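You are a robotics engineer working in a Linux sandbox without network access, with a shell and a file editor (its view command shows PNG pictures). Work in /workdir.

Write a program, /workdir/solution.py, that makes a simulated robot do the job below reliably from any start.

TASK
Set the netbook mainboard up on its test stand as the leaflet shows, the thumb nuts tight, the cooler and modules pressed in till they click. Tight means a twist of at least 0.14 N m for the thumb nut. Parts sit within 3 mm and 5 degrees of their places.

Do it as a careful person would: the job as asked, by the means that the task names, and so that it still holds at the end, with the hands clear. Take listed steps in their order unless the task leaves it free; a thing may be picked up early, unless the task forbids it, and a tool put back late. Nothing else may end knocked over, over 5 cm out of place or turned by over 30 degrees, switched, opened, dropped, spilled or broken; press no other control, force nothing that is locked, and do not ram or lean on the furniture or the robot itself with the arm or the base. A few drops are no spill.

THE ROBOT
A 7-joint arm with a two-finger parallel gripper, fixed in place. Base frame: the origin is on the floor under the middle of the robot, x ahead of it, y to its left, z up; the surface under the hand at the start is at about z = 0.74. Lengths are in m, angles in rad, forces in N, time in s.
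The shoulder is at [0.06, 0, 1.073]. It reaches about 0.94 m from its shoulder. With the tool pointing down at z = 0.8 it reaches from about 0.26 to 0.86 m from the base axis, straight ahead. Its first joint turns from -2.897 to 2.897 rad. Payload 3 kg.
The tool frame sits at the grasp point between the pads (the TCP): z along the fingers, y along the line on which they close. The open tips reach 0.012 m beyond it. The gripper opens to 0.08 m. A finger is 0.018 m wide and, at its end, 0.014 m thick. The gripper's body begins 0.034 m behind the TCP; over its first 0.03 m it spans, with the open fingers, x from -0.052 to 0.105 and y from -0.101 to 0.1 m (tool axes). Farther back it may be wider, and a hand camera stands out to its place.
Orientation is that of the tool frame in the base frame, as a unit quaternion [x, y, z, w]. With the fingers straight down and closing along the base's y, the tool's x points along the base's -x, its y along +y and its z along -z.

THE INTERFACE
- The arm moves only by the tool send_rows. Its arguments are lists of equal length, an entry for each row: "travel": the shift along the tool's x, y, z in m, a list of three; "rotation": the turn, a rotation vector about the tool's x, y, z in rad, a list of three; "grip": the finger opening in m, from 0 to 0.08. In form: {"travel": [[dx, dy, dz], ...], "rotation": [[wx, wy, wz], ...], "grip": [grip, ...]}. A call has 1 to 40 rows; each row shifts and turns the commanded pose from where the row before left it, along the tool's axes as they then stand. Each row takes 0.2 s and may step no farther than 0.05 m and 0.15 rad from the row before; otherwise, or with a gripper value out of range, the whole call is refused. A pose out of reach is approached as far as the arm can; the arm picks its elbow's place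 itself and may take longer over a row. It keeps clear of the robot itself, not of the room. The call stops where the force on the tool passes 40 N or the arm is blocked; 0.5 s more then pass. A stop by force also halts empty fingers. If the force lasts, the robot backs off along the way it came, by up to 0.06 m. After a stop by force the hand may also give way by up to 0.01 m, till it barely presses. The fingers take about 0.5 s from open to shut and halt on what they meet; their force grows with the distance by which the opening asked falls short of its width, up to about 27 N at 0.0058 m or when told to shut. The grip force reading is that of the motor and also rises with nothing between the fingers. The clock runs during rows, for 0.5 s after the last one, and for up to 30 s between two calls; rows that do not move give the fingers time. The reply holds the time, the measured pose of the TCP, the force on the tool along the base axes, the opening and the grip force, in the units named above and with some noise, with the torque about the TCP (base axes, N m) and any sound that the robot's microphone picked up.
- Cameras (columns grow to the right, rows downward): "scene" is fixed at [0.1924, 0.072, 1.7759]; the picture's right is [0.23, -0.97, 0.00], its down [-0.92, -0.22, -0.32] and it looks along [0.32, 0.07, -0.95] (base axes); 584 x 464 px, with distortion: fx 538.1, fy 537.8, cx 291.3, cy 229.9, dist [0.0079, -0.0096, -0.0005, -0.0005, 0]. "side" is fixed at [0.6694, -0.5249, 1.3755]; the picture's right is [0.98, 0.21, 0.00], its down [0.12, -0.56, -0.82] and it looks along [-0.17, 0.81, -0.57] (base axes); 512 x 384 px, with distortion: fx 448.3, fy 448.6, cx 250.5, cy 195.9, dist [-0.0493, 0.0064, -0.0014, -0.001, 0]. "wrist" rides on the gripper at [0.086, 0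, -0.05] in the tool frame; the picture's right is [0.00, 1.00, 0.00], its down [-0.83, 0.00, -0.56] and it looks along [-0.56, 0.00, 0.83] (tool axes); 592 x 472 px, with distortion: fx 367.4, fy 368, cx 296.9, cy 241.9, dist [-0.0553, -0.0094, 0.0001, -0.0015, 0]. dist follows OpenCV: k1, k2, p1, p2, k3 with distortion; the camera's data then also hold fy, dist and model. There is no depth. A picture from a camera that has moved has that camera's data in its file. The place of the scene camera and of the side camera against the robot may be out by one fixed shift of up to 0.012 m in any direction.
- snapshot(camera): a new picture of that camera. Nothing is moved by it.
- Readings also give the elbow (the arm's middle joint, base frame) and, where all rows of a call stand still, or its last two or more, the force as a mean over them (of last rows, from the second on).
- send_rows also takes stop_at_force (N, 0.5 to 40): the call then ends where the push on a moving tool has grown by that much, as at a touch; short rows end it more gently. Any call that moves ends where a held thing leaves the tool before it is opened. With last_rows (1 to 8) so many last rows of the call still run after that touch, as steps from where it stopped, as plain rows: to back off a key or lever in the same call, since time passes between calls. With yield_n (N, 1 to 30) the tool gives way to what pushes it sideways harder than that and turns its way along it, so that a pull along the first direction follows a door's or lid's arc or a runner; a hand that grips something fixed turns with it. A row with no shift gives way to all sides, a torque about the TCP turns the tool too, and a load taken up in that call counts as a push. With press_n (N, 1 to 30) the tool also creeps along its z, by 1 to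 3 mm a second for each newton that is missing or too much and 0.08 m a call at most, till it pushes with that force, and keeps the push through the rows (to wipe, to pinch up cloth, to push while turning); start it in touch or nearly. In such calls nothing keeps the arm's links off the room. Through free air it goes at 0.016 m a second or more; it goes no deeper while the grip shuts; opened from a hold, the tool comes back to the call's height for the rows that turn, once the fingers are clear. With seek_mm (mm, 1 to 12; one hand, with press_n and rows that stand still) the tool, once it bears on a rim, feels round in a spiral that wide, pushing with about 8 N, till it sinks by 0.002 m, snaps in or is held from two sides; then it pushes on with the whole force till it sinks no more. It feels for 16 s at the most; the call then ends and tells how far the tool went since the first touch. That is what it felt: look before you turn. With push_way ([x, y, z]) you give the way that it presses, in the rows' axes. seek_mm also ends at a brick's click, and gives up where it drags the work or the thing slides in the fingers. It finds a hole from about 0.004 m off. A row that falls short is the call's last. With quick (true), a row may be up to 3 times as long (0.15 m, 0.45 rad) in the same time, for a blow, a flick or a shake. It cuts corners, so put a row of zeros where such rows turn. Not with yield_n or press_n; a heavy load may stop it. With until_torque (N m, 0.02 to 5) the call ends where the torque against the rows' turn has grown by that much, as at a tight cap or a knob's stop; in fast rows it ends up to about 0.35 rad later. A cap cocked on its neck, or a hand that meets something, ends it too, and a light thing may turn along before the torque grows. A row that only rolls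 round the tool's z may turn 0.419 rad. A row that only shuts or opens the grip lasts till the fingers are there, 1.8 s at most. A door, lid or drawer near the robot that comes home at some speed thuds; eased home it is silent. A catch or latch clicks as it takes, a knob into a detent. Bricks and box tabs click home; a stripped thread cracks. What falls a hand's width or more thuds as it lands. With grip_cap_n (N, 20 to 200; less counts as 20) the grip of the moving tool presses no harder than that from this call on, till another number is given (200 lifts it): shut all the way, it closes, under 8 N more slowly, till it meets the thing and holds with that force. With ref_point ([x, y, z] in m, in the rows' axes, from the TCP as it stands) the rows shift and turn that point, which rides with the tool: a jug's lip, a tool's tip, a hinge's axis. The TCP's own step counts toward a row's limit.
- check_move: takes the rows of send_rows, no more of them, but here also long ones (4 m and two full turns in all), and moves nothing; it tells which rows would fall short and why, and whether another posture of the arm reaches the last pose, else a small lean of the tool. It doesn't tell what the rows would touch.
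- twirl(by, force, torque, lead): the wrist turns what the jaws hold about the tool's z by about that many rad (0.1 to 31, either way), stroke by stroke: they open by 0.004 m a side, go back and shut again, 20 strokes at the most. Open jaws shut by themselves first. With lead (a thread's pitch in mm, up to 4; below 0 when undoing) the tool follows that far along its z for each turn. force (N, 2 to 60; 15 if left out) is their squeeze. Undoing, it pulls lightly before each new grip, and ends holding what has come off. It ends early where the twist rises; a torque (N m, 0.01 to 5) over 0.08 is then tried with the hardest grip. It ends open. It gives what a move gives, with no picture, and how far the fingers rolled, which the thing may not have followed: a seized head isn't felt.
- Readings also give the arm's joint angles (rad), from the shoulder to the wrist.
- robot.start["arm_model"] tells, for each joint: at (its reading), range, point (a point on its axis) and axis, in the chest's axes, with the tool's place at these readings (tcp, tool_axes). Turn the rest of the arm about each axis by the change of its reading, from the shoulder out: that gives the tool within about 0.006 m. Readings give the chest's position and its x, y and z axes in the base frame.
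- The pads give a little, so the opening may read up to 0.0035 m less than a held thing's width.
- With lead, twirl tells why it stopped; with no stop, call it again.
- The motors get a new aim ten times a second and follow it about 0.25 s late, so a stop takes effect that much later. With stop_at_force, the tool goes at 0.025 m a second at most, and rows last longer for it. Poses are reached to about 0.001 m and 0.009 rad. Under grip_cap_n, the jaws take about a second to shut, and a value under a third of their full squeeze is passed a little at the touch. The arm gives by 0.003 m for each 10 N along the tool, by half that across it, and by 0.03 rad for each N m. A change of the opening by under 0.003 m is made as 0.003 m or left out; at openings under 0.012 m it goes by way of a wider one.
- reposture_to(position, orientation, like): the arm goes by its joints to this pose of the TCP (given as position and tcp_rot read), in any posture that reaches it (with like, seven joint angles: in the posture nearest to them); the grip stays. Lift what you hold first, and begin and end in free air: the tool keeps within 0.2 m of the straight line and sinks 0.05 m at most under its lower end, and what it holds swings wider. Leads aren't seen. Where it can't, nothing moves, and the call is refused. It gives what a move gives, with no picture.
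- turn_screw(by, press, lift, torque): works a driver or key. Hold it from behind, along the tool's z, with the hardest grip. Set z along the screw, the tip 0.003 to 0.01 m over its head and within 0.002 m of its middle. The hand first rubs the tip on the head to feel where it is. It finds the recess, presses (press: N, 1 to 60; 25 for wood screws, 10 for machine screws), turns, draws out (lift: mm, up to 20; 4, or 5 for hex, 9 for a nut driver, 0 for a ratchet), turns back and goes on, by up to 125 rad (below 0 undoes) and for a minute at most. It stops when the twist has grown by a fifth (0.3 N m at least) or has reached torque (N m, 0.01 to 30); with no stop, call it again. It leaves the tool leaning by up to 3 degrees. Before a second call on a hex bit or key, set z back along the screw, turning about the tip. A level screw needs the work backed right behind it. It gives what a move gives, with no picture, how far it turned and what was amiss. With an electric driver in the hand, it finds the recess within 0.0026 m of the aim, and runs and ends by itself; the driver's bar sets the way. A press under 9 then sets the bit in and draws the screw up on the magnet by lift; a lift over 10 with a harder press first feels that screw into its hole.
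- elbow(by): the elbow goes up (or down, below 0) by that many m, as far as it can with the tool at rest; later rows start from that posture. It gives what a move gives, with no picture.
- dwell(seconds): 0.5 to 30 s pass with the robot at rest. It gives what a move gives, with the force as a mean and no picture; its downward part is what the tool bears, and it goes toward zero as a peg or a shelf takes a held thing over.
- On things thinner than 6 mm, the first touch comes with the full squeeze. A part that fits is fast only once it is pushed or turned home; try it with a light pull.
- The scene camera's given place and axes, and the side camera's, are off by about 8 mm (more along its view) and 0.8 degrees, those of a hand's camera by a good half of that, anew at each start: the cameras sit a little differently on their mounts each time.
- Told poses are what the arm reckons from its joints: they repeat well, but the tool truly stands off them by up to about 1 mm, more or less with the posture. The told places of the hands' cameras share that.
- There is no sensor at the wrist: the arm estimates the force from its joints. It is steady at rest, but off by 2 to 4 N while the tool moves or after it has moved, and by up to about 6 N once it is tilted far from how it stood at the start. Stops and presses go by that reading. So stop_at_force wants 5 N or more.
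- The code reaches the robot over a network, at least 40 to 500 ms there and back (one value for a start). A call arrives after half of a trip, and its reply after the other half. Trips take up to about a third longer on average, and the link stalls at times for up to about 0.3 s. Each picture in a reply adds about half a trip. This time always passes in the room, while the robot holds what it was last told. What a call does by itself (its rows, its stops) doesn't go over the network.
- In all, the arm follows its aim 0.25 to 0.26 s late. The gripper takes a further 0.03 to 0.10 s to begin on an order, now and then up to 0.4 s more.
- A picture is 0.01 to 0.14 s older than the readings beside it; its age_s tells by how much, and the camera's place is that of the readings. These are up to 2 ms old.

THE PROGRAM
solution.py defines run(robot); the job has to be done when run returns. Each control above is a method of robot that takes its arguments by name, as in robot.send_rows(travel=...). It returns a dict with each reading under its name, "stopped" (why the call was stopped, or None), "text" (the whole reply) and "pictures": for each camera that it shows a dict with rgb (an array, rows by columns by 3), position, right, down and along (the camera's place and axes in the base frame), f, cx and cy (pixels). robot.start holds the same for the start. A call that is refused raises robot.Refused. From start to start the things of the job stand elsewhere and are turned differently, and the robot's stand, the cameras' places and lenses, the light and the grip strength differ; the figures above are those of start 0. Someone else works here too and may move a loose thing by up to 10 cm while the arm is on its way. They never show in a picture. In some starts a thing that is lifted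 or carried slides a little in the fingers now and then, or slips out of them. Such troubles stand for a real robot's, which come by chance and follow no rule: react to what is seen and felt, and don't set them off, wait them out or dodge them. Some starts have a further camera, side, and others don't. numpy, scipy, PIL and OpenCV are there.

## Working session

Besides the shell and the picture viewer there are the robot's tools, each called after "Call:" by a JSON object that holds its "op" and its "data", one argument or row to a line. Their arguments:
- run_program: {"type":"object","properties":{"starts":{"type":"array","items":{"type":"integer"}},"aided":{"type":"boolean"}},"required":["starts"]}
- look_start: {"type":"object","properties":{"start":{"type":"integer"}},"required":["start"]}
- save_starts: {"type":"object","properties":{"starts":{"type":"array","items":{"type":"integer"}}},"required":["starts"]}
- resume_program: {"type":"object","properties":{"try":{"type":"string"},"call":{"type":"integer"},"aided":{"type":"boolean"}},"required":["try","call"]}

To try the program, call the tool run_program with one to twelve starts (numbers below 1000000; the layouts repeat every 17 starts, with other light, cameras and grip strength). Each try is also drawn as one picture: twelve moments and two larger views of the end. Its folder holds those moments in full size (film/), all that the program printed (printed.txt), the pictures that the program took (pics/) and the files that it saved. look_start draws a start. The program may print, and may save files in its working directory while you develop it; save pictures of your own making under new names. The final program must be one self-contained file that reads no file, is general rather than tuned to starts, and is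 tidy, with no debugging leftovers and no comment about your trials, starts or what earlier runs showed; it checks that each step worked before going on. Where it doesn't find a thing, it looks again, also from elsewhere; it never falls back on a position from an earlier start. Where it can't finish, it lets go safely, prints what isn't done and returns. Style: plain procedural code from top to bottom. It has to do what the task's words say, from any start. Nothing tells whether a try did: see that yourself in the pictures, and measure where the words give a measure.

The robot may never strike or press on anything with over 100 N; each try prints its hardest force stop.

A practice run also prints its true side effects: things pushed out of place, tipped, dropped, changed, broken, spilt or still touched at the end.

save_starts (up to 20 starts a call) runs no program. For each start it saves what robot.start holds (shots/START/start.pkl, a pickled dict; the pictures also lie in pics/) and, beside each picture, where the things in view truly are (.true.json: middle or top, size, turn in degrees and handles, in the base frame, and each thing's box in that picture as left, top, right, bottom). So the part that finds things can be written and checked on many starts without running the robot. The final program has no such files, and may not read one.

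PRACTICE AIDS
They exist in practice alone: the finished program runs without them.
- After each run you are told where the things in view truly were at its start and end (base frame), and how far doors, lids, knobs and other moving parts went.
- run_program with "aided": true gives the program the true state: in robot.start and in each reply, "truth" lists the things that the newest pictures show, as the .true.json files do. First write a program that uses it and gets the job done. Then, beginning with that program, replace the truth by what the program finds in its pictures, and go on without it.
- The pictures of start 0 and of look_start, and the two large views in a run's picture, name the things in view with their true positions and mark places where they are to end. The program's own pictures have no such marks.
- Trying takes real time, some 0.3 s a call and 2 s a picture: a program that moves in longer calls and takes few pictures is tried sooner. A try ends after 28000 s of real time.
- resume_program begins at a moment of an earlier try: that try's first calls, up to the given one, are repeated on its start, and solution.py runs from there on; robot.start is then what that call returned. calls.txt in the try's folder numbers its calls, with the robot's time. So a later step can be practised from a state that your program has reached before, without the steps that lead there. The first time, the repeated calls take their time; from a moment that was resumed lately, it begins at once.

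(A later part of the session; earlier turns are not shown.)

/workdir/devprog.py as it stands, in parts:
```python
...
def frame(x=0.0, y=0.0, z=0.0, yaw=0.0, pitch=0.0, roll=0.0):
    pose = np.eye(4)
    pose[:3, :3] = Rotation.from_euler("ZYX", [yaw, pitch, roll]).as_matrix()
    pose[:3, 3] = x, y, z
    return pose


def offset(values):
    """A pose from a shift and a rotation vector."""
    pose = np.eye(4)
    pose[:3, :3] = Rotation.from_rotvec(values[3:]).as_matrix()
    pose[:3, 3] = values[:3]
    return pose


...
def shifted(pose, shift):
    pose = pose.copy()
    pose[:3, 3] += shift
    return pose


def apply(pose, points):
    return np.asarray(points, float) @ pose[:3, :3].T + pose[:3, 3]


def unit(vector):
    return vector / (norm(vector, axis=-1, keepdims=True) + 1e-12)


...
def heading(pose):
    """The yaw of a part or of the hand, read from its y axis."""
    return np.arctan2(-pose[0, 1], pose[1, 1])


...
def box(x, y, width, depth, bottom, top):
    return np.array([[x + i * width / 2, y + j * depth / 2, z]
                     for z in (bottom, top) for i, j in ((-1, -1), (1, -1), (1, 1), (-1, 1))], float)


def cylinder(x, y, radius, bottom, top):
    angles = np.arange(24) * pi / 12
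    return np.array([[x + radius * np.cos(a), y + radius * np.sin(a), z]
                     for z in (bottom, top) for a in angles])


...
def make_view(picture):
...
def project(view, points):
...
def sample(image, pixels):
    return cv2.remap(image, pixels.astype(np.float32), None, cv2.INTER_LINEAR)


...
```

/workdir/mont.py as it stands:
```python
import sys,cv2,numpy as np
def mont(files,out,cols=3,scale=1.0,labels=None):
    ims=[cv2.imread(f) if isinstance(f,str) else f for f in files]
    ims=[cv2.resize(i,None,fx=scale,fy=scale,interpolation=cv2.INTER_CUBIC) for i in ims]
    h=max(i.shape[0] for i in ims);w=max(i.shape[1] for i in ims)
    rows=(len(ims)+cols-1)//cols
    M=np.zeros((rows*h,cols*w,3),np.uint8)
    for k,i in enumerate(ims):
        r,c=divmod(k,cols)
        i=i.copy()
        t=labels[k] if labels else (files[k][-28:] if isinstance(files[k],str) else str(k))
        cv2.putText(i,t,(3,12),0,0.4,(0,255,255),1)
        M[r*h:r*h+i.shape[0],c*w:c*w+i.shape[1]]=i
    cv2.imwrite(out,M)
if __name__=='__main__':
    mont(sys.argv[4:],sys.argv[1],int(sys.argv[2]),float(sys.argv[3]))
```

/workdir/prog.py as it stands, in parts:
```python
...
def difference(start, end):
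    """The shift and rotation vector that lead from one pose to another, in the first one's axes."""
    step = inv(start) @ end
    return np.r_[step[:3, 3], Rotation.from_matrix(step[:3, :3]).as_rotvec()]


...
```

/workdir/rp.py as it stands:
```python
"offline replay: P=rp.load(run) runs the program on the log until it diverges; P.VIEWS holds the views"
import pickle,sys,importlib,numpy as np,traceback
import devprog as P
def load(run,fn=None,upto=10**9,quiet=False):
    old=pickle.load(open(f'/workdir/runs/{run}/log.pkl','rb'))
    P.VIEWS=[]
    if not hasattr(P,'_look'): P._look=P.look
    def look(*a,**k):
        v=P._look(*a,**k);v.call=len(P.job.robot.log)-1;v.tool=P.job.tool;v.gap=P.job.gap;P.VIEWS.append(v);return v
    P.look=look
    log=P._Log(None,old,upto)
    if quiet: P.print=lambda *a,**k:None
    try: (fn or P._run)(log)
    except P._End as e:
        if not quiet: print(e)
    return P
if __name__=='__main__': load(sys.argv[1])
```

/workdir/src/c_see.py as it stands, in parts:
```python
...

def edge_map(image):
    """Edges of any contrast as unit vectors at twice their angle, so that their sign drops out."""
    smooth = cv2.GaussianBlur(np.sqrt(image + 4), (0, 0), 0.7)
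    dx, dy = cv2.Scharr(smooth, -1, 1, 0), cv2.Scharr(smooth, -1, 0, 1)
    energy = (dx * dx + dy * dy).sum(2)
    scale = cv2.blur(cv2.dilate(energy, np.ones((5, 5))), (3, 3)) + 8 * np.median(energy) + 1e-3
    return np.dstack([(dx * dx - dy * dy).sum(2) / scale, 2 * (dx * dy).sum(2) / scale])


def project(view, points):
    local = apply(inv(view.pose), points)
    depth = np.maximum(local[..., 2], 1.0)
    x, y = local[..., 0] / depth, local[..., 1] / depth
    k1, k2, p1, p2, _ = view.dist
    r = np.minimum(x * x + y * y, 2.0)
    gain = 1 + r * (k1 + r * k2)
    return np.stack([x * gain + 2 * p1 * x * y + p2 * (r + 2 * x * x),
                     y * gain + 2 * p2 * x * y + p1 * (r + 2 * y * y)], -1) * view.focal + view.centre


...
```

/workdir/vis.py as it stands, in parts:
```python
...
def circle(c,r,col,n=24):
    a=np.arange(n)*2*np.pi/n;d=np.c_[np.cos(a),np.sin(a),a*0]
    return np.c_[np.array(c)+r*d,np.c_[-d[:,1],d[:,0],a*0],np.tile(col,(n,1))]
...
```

View /workdir/tmp/a.png

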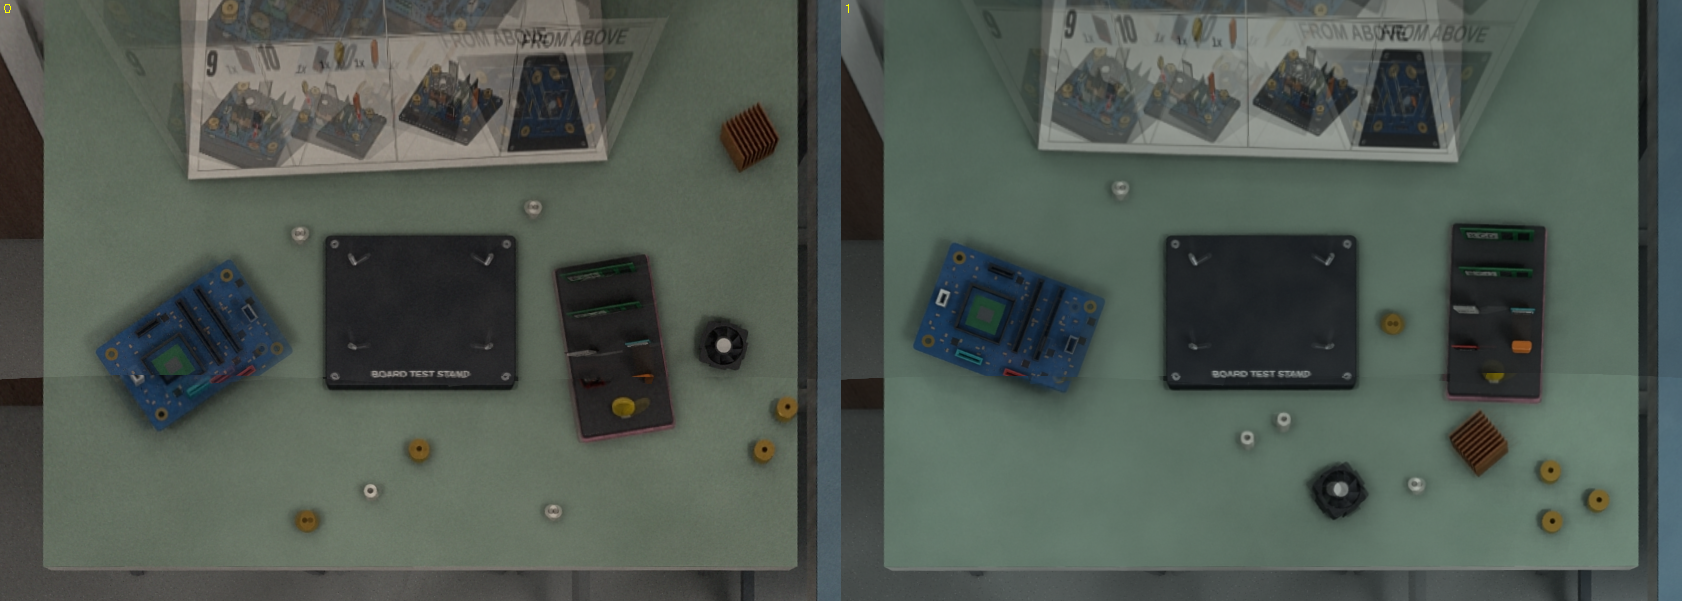

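```bash
cd /workdir
sed -i 's/np.arange(24) \* pi \/ 12/np.arange(32) * pi \/ 16/' src/a_base.py
cat >> src/c_see.py <<'E'
def outline(view, shape, pose, spacing):
    """Visible points on the outlines of a shape's convex pieces, with their normals in the picture."""
    points, normals = [], []
    for corners in shape:
        pixels = project(view, apply(pose, corners))
        hull = cv2.convexHull(pixels.astype(np.float32), returnPoints=False).ravel()
        hull = np.r_[hull, hull[0]]
        sides = np.diff(pixels[hull], axis=0)
        way = np.r_[0, np.cumsum(norm(sides, axis=1) + 1e-6)]
        count = max(6, int(way[-1] / spacing))
        stops = (np.arange(count) + 0.5) * way[-1] / count
        points.append(np.stack([np.interp(stops, way, corners[hull, k]) for k in range(3)], -1))
        normals.append(unit(sides[np.searchsorted(way, stops) - 1]) @ [[0, 1], [-1, 0]])
    points, normals = np.vstack(points), np.vstack(normals)
    seen = sample(view.free, project(view, apply(pose, points))[None])[0] > 0.99
    return points[seen], normals[seen]


def edge_strength(edges, pixels, normals):
    values = sample(edges, pixels)
    return values[..., 0] * (normals[:, 0] ** 2 - normals[:, 1] ** 2) + values[..., 1] * 2 * normals.prod(1)


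def search(views, shape, pose, reach, pivot=None):
    """Tries a grid of poses; reach holds the largest shifts and turns along the pivot's axes."""
    pivot = pose if pivot is None else pivot
    density = max(view.focal[0] / norm(view.pose[:3, 3] - pose[:3, 3]) for view in views)
    step = max(1.5 / density, max(reach[:3]) / 12)
    size = norm(apply(inv(pivot) @ pose, np.vstack(shape)), axis=1).max()
    counts = np.ceil(np.array(reach) / step * [1, 1, 1, size, size, size]).astype(int)
    spans = [np.linspace(-r, r, 2 * n + 1) for r, n in zip(reach, counts)]
    shifts = np.stack(np.meshgrid(*spans[:3]), -1).reshape(-1, 3) @ pivot[:3, :3].T
    maps = [cv2.GaussianBlur(view.edges * view.free[..., None], (0, 0), 0.5 * step * density) for view in views]
    best = -np.inf, pose
    for turn in np.stack(np.meshgrid(*spans[3:]), -1).reshape(-1, 3):
        turned = pivot @ offset(np.r_[0, 0, 0, turn]) @ inv(pivot) @ pose
        scores, count = np.zeros(len(shifts)), 1
        for view, edges in zip(views, maps):
            points, normals = outline(view, shape, turned, max(3, size * density / 12))
            if len(points):
                scores += edge_strength(edges, project(view, apply(turned, points) + shifts[:, None]), normals).sum(1)
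                count += len(points)
        if scores.max() / count > best[0]:
            best = scores.max() / count, shifted(turned, shifts[scores.argmax()])
    return best[1]


def nearest_edges(view, shape, pose, window):
    """For the points of an outline: the nearest edge across it, and how clear that edge is."""
    points, normals = outline(view, shape, pose, 3)
    if not len(points):
        return points, normals, normals, np.zeros(0)
    pixels = project(view, apply(pose, points))
    steps = np.arange(-4, 4.1, 0.25)[:, None]
    strength = np.maximum(edge_strength(view.edges, pixels + steps[..., None] * normals, normals), 0)
    likely = strength * np.exp(-0.5 * (steps / window) ** 2)
    peak = strength * (abs(steps - steps[likely.argmax(0), 0]) < 1.3) + 1e-9
    return points, normals, pixels + ((peak * steps).sum(0) / peak.sum(0))[:, None] * normals, likely.max(0)


def refine(views, shape, pose, slack, pivot=None):
    """Draws a pose onto the edges; slack tells how far it may be off. Gives it with the share that fits."""
    pivot = pose if pivot is None else pivot
    slack, values = np.array(slack, float), np.zeros(6)

    def posed(trial):
        return pivot @ offset(trial * slack) @ inv(pivot) @ pose

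    def errors(trial):
        now = posed(trial)
        return np.concatenate([((project(view, apply(now, points)) - pixels) * normals).sum(1) * clear
                               for view, points, normals, pixels, clear in pairs] + [0.5 * trial])

    for window in (2.5, 1.5, 1.5):
        pairs = [(view, *nearest_edges(view, shape, posed(values), window)) for view in views]
        values = least_squares(errors, values, loss="soft_l1", f_scale=0.3, xtol=1e-4, ftol=1e-4).x
    clear = np.concatenate([nearest_edges(view, shape, posed(values), 1.0)[3] for view in views])
    return posed(values), clear.sum() / (len(clear) + 8)


def locate(views, shape, pose, reach, turn):
    """The pose of a thing that stands near a guess, and how well it fits."""
    views = [view for view in views if len(outline(view, shape, pose, 6)[0]) > 3]
    if not views:
        return pose, 0.0
    pose = search(views, shape, pose, (reach, reach, 0, 0, 0, turn))
    return refine(views, shape, pose, (3, 3, 0.3, 0, 0, min(turn, 0.1)))


E
cat > src/a_parts.py <<'E'
E
rm src/a_parts.py
cat > src/a_shapes.py <<'E'
def upright(x, width, front, back, bottom, top):
    return box(x, (front + back) / 2, width, back - front, bottom, top)


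def card(height):
    return [upright(0, 22, -0.6, 0.6, 0, height), upright(0, 18, -2.4, -0.6, 8, height - 2)]


# ---------------------------------------------------------------- the things, each as convex pieces

STUDS = [(-66, -42), (66, -42), (-66, 42), (66, 42)]
SHAPES = {
    "spacer": [cylinder(0, 0, 6.3, 0, 12), cylinder(0, 0, 6.3, 12, 12), cylinder(0, 0, 3, 12, 12)],
    "nut": [cylinder(0, 0, 10, 0, 13), cylinder(0, 0, 10, 13, 13), cylinder(0, 0, 2.2, 13, 13)],
    "heat sink": [box(0, 0, 40, 40, 0, 22)] + [box(0, y, 40, 1.2, 22, 22) for y in np.linspace(-19.4, 19.4, 9)],
    "fan": [box(0, 0, 41, 41, 5, 15), cylinder(0, 0, 19, 15, 15), cylinder(0, 0, 7.3, 14, 14),
            box(0, 0, 45, 17, 0, 10), box(0, 0, 17, 45, 0, 10)],
    "board": [box(0, 0, 156, 108, -2, 0), box(-24, 0, 45, 45, 0, 7), box(14, 12, 6, 72.4, 0, 6),
              box(35, 12, 6, 72.4, 0, 6), box(-24, 43, 25.2, 6.4, 0, 6), box(-24, -43, 25.2, 6.4, 0, 6),
              box(24, -44, 25.2, 6.4, 0, 6), box(-66, 0, 9.2, 14.5, 0, 6), box(60, 0, 8.8, 16, 0, 11)]
             + [cylinder(x, y, 6, 0, 0) for x, y in STUDS],
    "memory module": [upright(0, 67.6, -0.6, 0.6, 0, 30)],
    "drive card": card(42),
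    "radio card": card(30),
    "fault display": card(34),
    "boot stick": [upright(0, 16, -3.5, 3.5, 12, 46), upright(0, 12, -2.25, 2.25, 0, 12)],
    "clock battery": [apply(frame(z=18, roll=pi / 2), cylinder(0, 0, 10, -2, 2))],
    "rack": [box(0, 0, 92, 170, 0, 10)],
    "leaflet": [apply(frame(y=-40, roll=pi / 3), box(0, 50, 420, 100, 0, 0))],
    "stand": [box(0, 0, 189, 149, -8, 0)] + [cylinder(x, y + 5, 2.5, 0, 20.4) for x, y in STUDS],
}
RACK_SLOTS = [("memory module", 0, 34), ("memory module", 0, 70), ("drive card", -26, -2), ("radio card", 26, -2),
              ("fault display", -26, -38), ("boot stick", 26, -38), ("clock battery", 0, -72)]


E
./build; cat > t3.py <<'E'
import pickle,numpy as np,cv2
from devprog import *
import devprog as P
from mont import mont
H0=offset(pickle.load(open('ba1.pkl','rb'))[0]*[1e3,1e3,1e3,1,1,1])
def old(run):
    out=[]
    for p,pos,R in pickle.load(open(f'runs/{run}/pics.pkl','rb')):
        v=make_view(p);v.pose=v.told@H0;v.tool=np.eye(4);v.tool[:3,:3]=R;v.tool[:3,3]=pos*1e3;out.append(v)
    return out
def overlay(v,shape,pose,sc=3,pad=14,gam=.6,sp=3):
    pts,n,px,cl=nearest_edges(v,shape,pose,1.5)
    uv=project(v,apply(pose,pts))
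    if not len(uv): return np.zeros((9,9,3),np.uint8)
    a=np.maximum(uv.min(0)-pad,0).astype(int);b=(uv.max(0)+pad).astype(int)
    im=(255*(v.image[a[1]:b[1],a[0]:b[0],::-1]/255)**gam).astype(np.uint8)
    if sc>20: sc=sc/max(im.shape[:2])
    im=cv2.resize(im,None,fx=sc,fy=sc,interpolation=cv2.INTER_CUBIC)
    for q,c in zip((uv-a+.5)*sc-.5,cl): cv2.circle(im,tuple(int(round(t*8)) for t in q),7,(0,255,0) if c>.3 else (0,0,255),-1,cv2.LINE_AA,3)
    return im
def fitdims(views,fn,x,n=4):
    "fn(x)->(shape,[pose per view])"
    x=np.array(x,float)
    for it in range(n):
        sh,ps=fn(x);D=[]
        for vi,(v,p) in enumerate(zip(views,ps)):
            for k,c in enumerate(sh):
                pts,nn,px,cl=nearest_edges(v,[c],p,2.5 if it==0 else 1.5)
                if len(pts):
                    # barycentric on nearest hull side
                    best=[]
                    I,J=np.triu_indices(len(c),1);d=c[J]-c[I];L=(d*d).sum(1)+1e-9
                    for q in pts:
                        t=np.clip(((q-c[I])*d).sum(1)/L,0,1);e=norm(c[I]+t[:,None]*d-q,axis=1)+1e-7*L;m=e.argmin();best.append((I[m],J[m],t[m]))
                    b=np.array(best);D.append((vi,k,b[:,0].astype(int),b[:,1].astype(int),b[:,2:],nn,px,cl))
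        x0=x.copy()
        def f(x):
            sh,ps=fn(x)
            return np.concatenate([((project(views[vi],apply(ps[vi],sh[k][i]*(1-t)+sh[k][j]*t))-px)*nn).sum(1)*cl for vi,k,i,j,t,nn,px,cl in D]+[.05*(x-x0)])
        x=least_squares(f,x,loss='soft_l1',f_scale=.3).x
    return x
if __name__=='__main__':
    W=old('005_start0');V=old('006_start0');A=old('007_start0');B=old('008_start0');C=old('010_start0')
    ims=[]
    for name,vs,g,turn in (('spacer',[W[16]],frame(324,210,740),0),('nut',[W[16]],frame(387,205,740),0),('heat sink',[W[15]],frame(839,192,740,1.3),.3),('heat sink',[C[0]],frame(839,192,740,1.3),.3),('fan',[W[13]],frame(676,65,740,.54),.3),('fan',[C[7]],frame(676,65,740,.54),.3),('board',[W[0]],frame(296,436,764,-.19),.1),('rack',[W[7]],frame(600,142,740,-.62),.1)):
        p,s=locate(vs,SHAPES[name],g,10,turn);print(name,p[:3,3],np.degrees(heading(p)).round(1),round(s,2));ims.append(overlay(vs[0],SHAPES[name],p,450))
    mont(ims,'tmp/a.png',4,1)
E
time python3 t3.py
```

```text
spacer [323.8  209.42 742.72] -0.0 0.69
nut [387.24 205.23 740.06] -0.0 0.64
heat sink [841.32 192.08 738.38] 74.8 0.57
heat sink [840.32 191.34 739.42] 75.2 0.62
fan [676.99  64.9  738.46] 31.2 0.35
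fan [677.16  65.48 739.87] 30.8 0.32
board [296.67 436.04 763.61] -10.6 0.65
rack [599.95 141.52 739.06] -35.6 0.79
real	0m4.817s
user	0m3.862s
sys	0m1.019s
```

View /workdir/tmp/a.png

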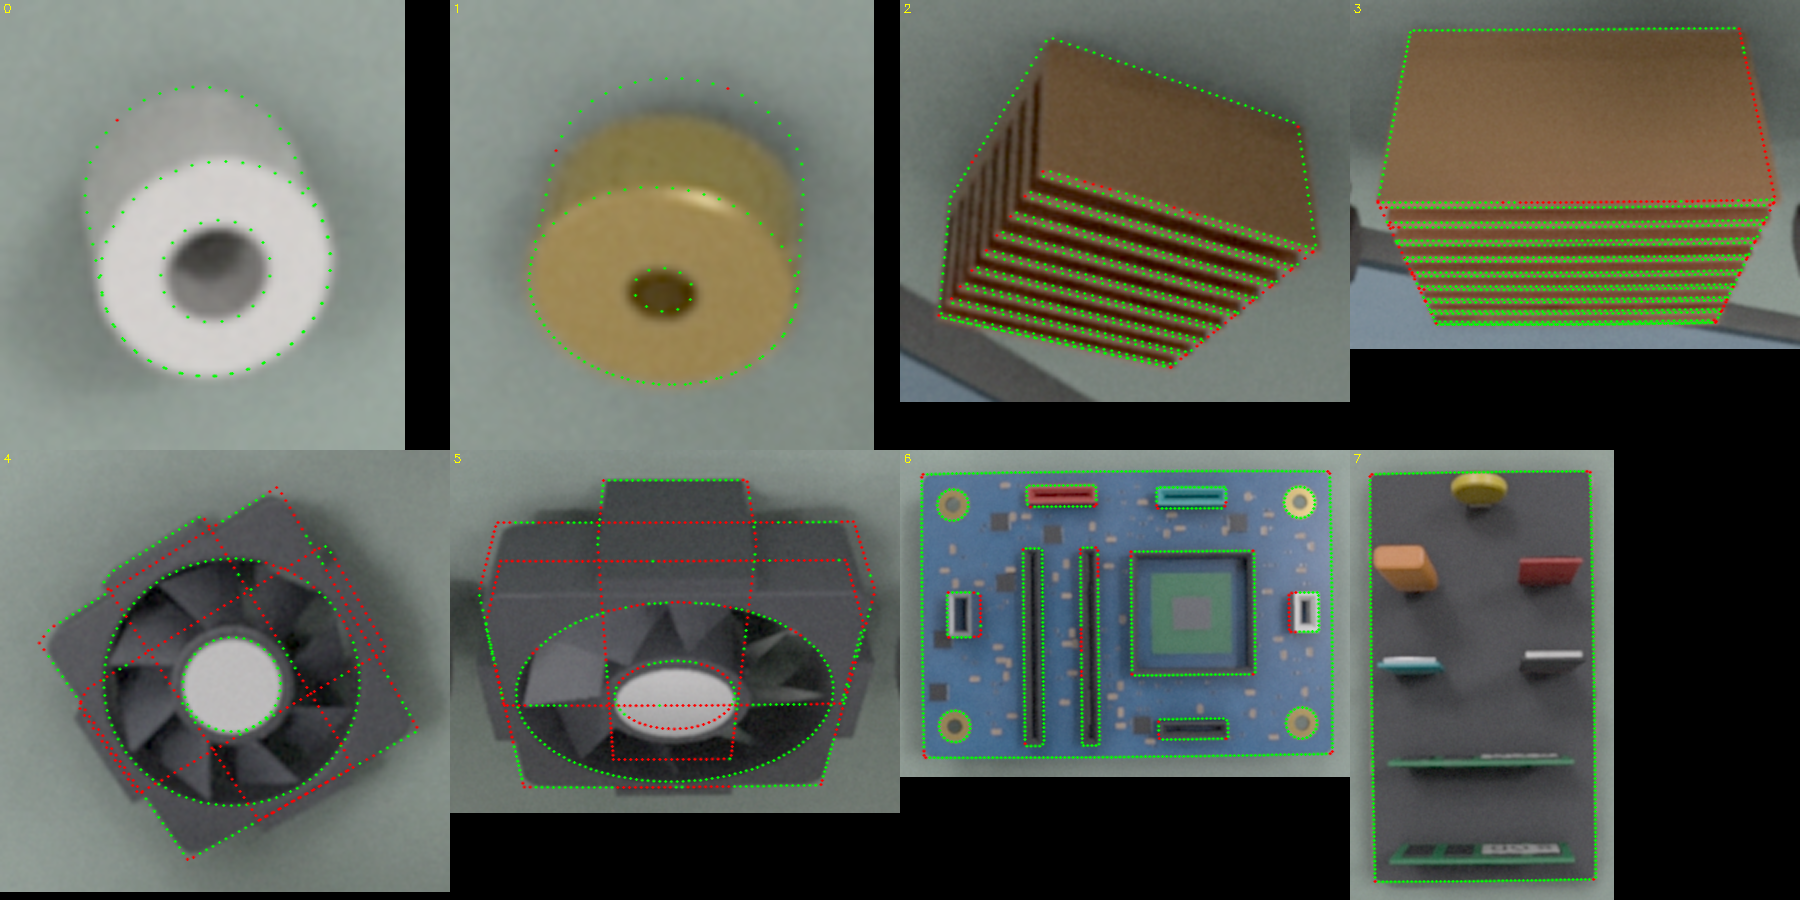

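```bash
cd /workdir && python3 - <<'E'
s=open('src/c_see.py').read()
a=s.index('def edge_map');b=s.index('def project')
s=s[:a]+'''def edge_map(image):
    """Sharp edges of any contrast as unit vectors at twice their angle, so that their sign drops out."""
    smooth = cv2.GaussianBlur(np.sqrt(image + 4), (0, 0), 0.7)
    slope = cv2.Scharr(smooth, -1, 1, 0) + 1j * cv2.Scharr(smooth, -1, 0, 1)
    detail = smooth - cv2.GaussianBlur(smooth, (0, 0), 2.5)
    edges = 1.5 * (slope * (cv2.Scharr(detail, -1, 1, 0) + 1j * cv2.Scharr(detail, -1, 0, 1))).sum(2)
    energy = (abs(slope) ** 2).sum(2)
    edges /= cv2.blur(cv2.dilate(energy, np.ones((5, 5))), (3, 3)) + 8 * np.median(energy) + 5
    return np.dstack([edges.real, edges.imag]).astype(np.float32)


'''+s[b:]
s=s.replace('''        return np.concatenate([((project(view, apply(now, points)) - pixels) * normals).sum(1) * clear
                               for view, points, normals, pixels, clear in pairs] + [0.5 * trial])
''','''        return np.concatenate([((project(view, apply(now, points)) - pixels) * normals).sum(1) * clear
                               for view, points, normals, pixels, clear in pairs] + [0.1 * trial] * 30)
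''')
open('src/c_see.py','w').write(s)
E
./build; cat > t4.py <<'E'
from t3 import *
W=old('005_start0');V=old('006_start0');A=old('007_start0');B=old('008_start0');C=old('010_start0')
print(len(A),len(B))
ims=[]
def crop(v,c=(297,330),w=110,h=90,sc=2): return cv2.resize((255*(v.image[c[1]-h:c[1]+h,c[0]-w:c[0]+w,::-1]/255)**.5).astype(np.uint8),None,fx=sc,fy=sc,interpolation=cv2.INTER_CUBIC)
mont([crop(v) for v in A[:4]+B[:5]]+[crop(v,(297,350),130,105,1.7) for v in C[7:10]],'tmp/a.png',4,1)
E
python3 t4.py
```

```text
18 13
```

View /workdir/tmp/a.png

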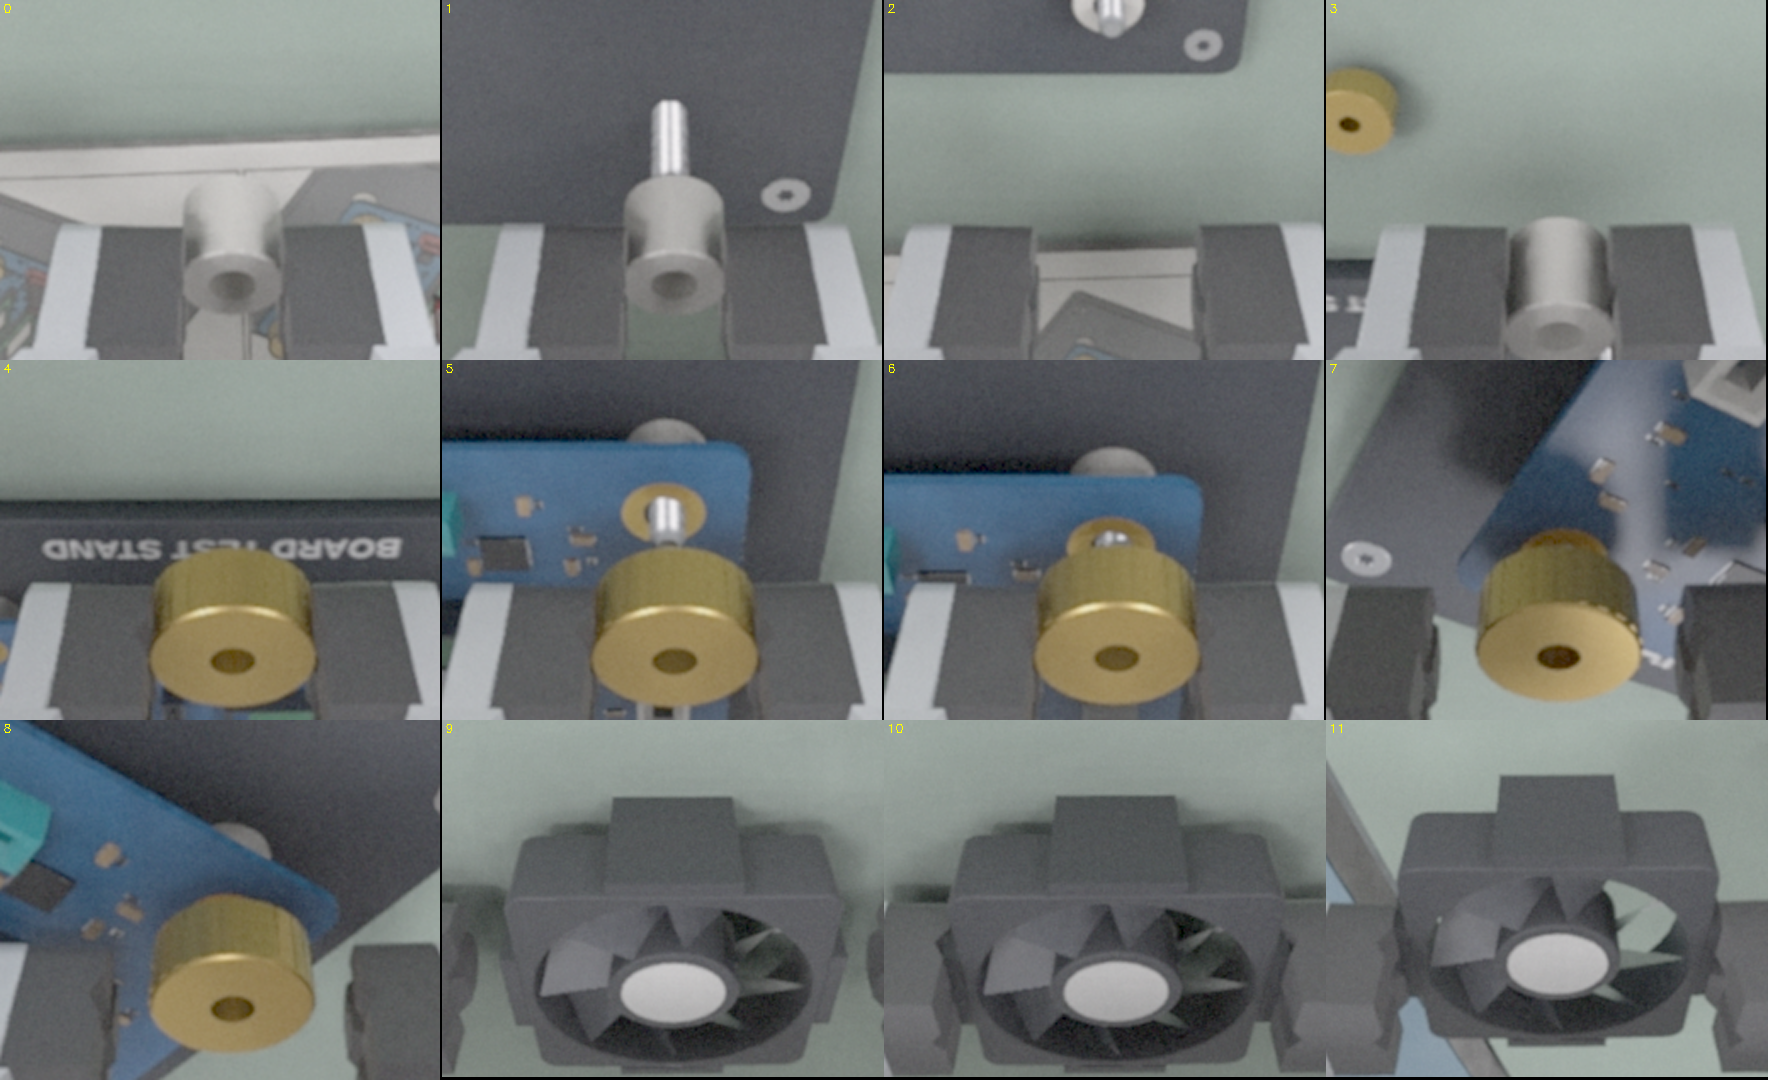

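```bash
cd /workdir && cat > t4.py <<'E'
from t3 import *
W=old('005_start0');V=old('006_start0');C=old('010_start0');B=old('008_start0')
ims=[]
def near(vs,p,d=260): 
    out=[]
    for v in vs:
        u=project(v,np.array(p,float))
        if 30<u[0]<560 and 30<u[1]<330 and norm(v.pose[:3,3]-p)<d: out.append(v)
    return out
def go(name,vs,sh,x,n=2):
    fn=lambda x:(sh(x[4:]),[frame(*x[:3],np.radians(x[3]))]*len(vs))
    x=fitdims(vs,fn,x);print(name,len(vs),x)
    s,p=fn(x);vs2=sorted(vs,key=lambda v:norm(v.pose[:3,3]-x[:3]))
    for v in vs2[:n]: ims.append(overlay(v,s,p[0],400))
go('nut',near(W+V+C,(387,205,746)),lambda d:[cylinder(0,0,d[0],d[1],13),cylinder(0,0,d[0],13,13),cylinder(0,0,d[2],13,13)],(387.2,205.2,740,0,10,4,2.6),1)
go('nut',near(W+V+C,(630,-39,746)),lambda d:[cylinder(0,0,d[0],d[1],13),cylinder(0,0,d[0],13,13),cylinder(0,0,d[2],13,13)],(630.3,-39,740,0,10,4,2.6),1)
go('spacer',near(W+V,(324,210,746)),lambda d:[cylinder(0,0,d[0],d[1],12),cylinder(0,0,d[0],12,12),cylinder(0,0,d[2],12,12)],(324,210,740,0,6.3,0,2.8),1)
go('spacer',near(W+V,(455,442,746)),lambda d:[cylinder(0,0,d[0],d[1],12),cylinder(0,0,d[0],12,12),cylinder(0,0,d[2],12,12)],(455,442,740,0,6.3,0,2.8),1)
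go('sink',[W[15],C[0],W[14]],lambda d:[box(0,0,d[0],d[1],0,d[2])]+[box(0,y,d[0],d[3],d[2],d[2]) for y in np.linspace(-1,1,9)*(d[1]-d[3])/2],(840,191.5,739.6,75,40,40,22,1.2))
go('fan',[W[13],C[7],W[7]],lambda d:[box(0,0,d[0],d[0],d[1],d[2]),cylinder(0,0,d[3],d[2],d[2]),cylinder(0,0,d[4],d[5],d[5])]+[apply(frame(yaw=k*pi/2),box(d[6],0,0.01,d[7],0,d[8])) for k in range(4)],(676.8,65.3,740,31,40,5,15,19,7.3,15.2,22.5,16,13))
mont(ims,'tmp/a.png',4,1)
E
python3 t4.py
```

```text
nut 7 [387.37 205.32 739.92  -2.71  10.03   4.49   2.18]
nut 0 [630.3 -39.  740.    0.   10.    4.    2.6]
spacer 1 [324.56 210.26 740.21   1.58   6.53   0.62   2.78]
spacer 1 [455.58 442.46 740.45  -4.86   6.56   0.71   2.72]
sink 3 [839.48 191.69 740.7   74.62  40.03  40.76  21.11   2.19]
fan 3 [676.33  64.95 741.18  31.13  40.11   4.39  14.33  18.74   7.17  14.36  22.74  15.85  12.44]
```

```bash
cd /workdir && python3 - <<'E'
s=open('src/a_shapes.py').read()
a=s.index('    "spacer"');b=s.index('    "board"')
s=s[:a]+'''    "spacer": [cylinder(0, 0, 6.5, 0.3, 12), cylinder(0, 0, 6.5, 12, 12), cylinder(0, 0, 2.75, 12, 12)],
    "nut": [cylinder(0, 0, 10, 4.7, 13), cylinder(0, 0, 10, 13, 13), cylinder(0, 0, 2.4, 13, 13)],
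    "heat sink": [box(0, 0, 40, 40, 0, 22)] + [box(0, y, 40, 2, 22, 22) for y in np.linspace(-19, 19, 9)],
    "fan": [box(0, 0, 40, 40, 5, 15), cylinder(0, 0, 18.7, 15, 15), cylinder(0, 0, 7.15, 15, 15)]
           + [apply(frame(yaw=k * pi / 2), box(22.5, 0, 0, 16, 0, 13)) for k in range(4)],
'''+s[b:]
open('src/a_shapes.py','w').write(s)
E
./build; cat > t5.py <<'E'
from t3 import *
W=old('005_start0');C=old('010_start0')
R=frame(599.95,141.52,740,np.radians(-35.6))
ims=[]
for name,x,y in RACK_SLOTS[1:]:
    g=R@frame(x,y,4,roll=0.05)
    vs=W[7:13]+[C[16]]
    p,s=refine(vs,SHAPES[name],search(vs,SHAPES[name],g,(3,3,0,0,0,0)),(2,2,.5,.05,.03,.03))
    print(name,difference(R@frame(x,y,4),p)*[1,1,1,57,57,57],round(s,2))
    vs=sorted(vs,key=lambda v:-len(outline(v,SHAPES[name],p,3)[0]))
    ims+=[overlay(v,SHAPES[name],p,330) for v in vs[:2]]
mont(ims,'tmp/a.png',6,1)
E
python3 t5.py
```

```text
memory module [-0.11  0.54  0.14  3.65  0.29 -0.07] 0.46
drive card [ 0.53  0.37  0.3   3.28 -0.33 -0.41] 0.4
radio card [ 0.03  0.36 -0.59  1.98 -0.24 -2.17] 0.33
fault display [-0.54  0.63 -0.08  3.27  1.07  1.07] 0.38
boot stick [-0.35  0.61  0.07  0.83  0.36 -0.27] 0.31
clock battery [-0.03  0.55  0.21  2.11  0.26  0.33] 0.38
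```

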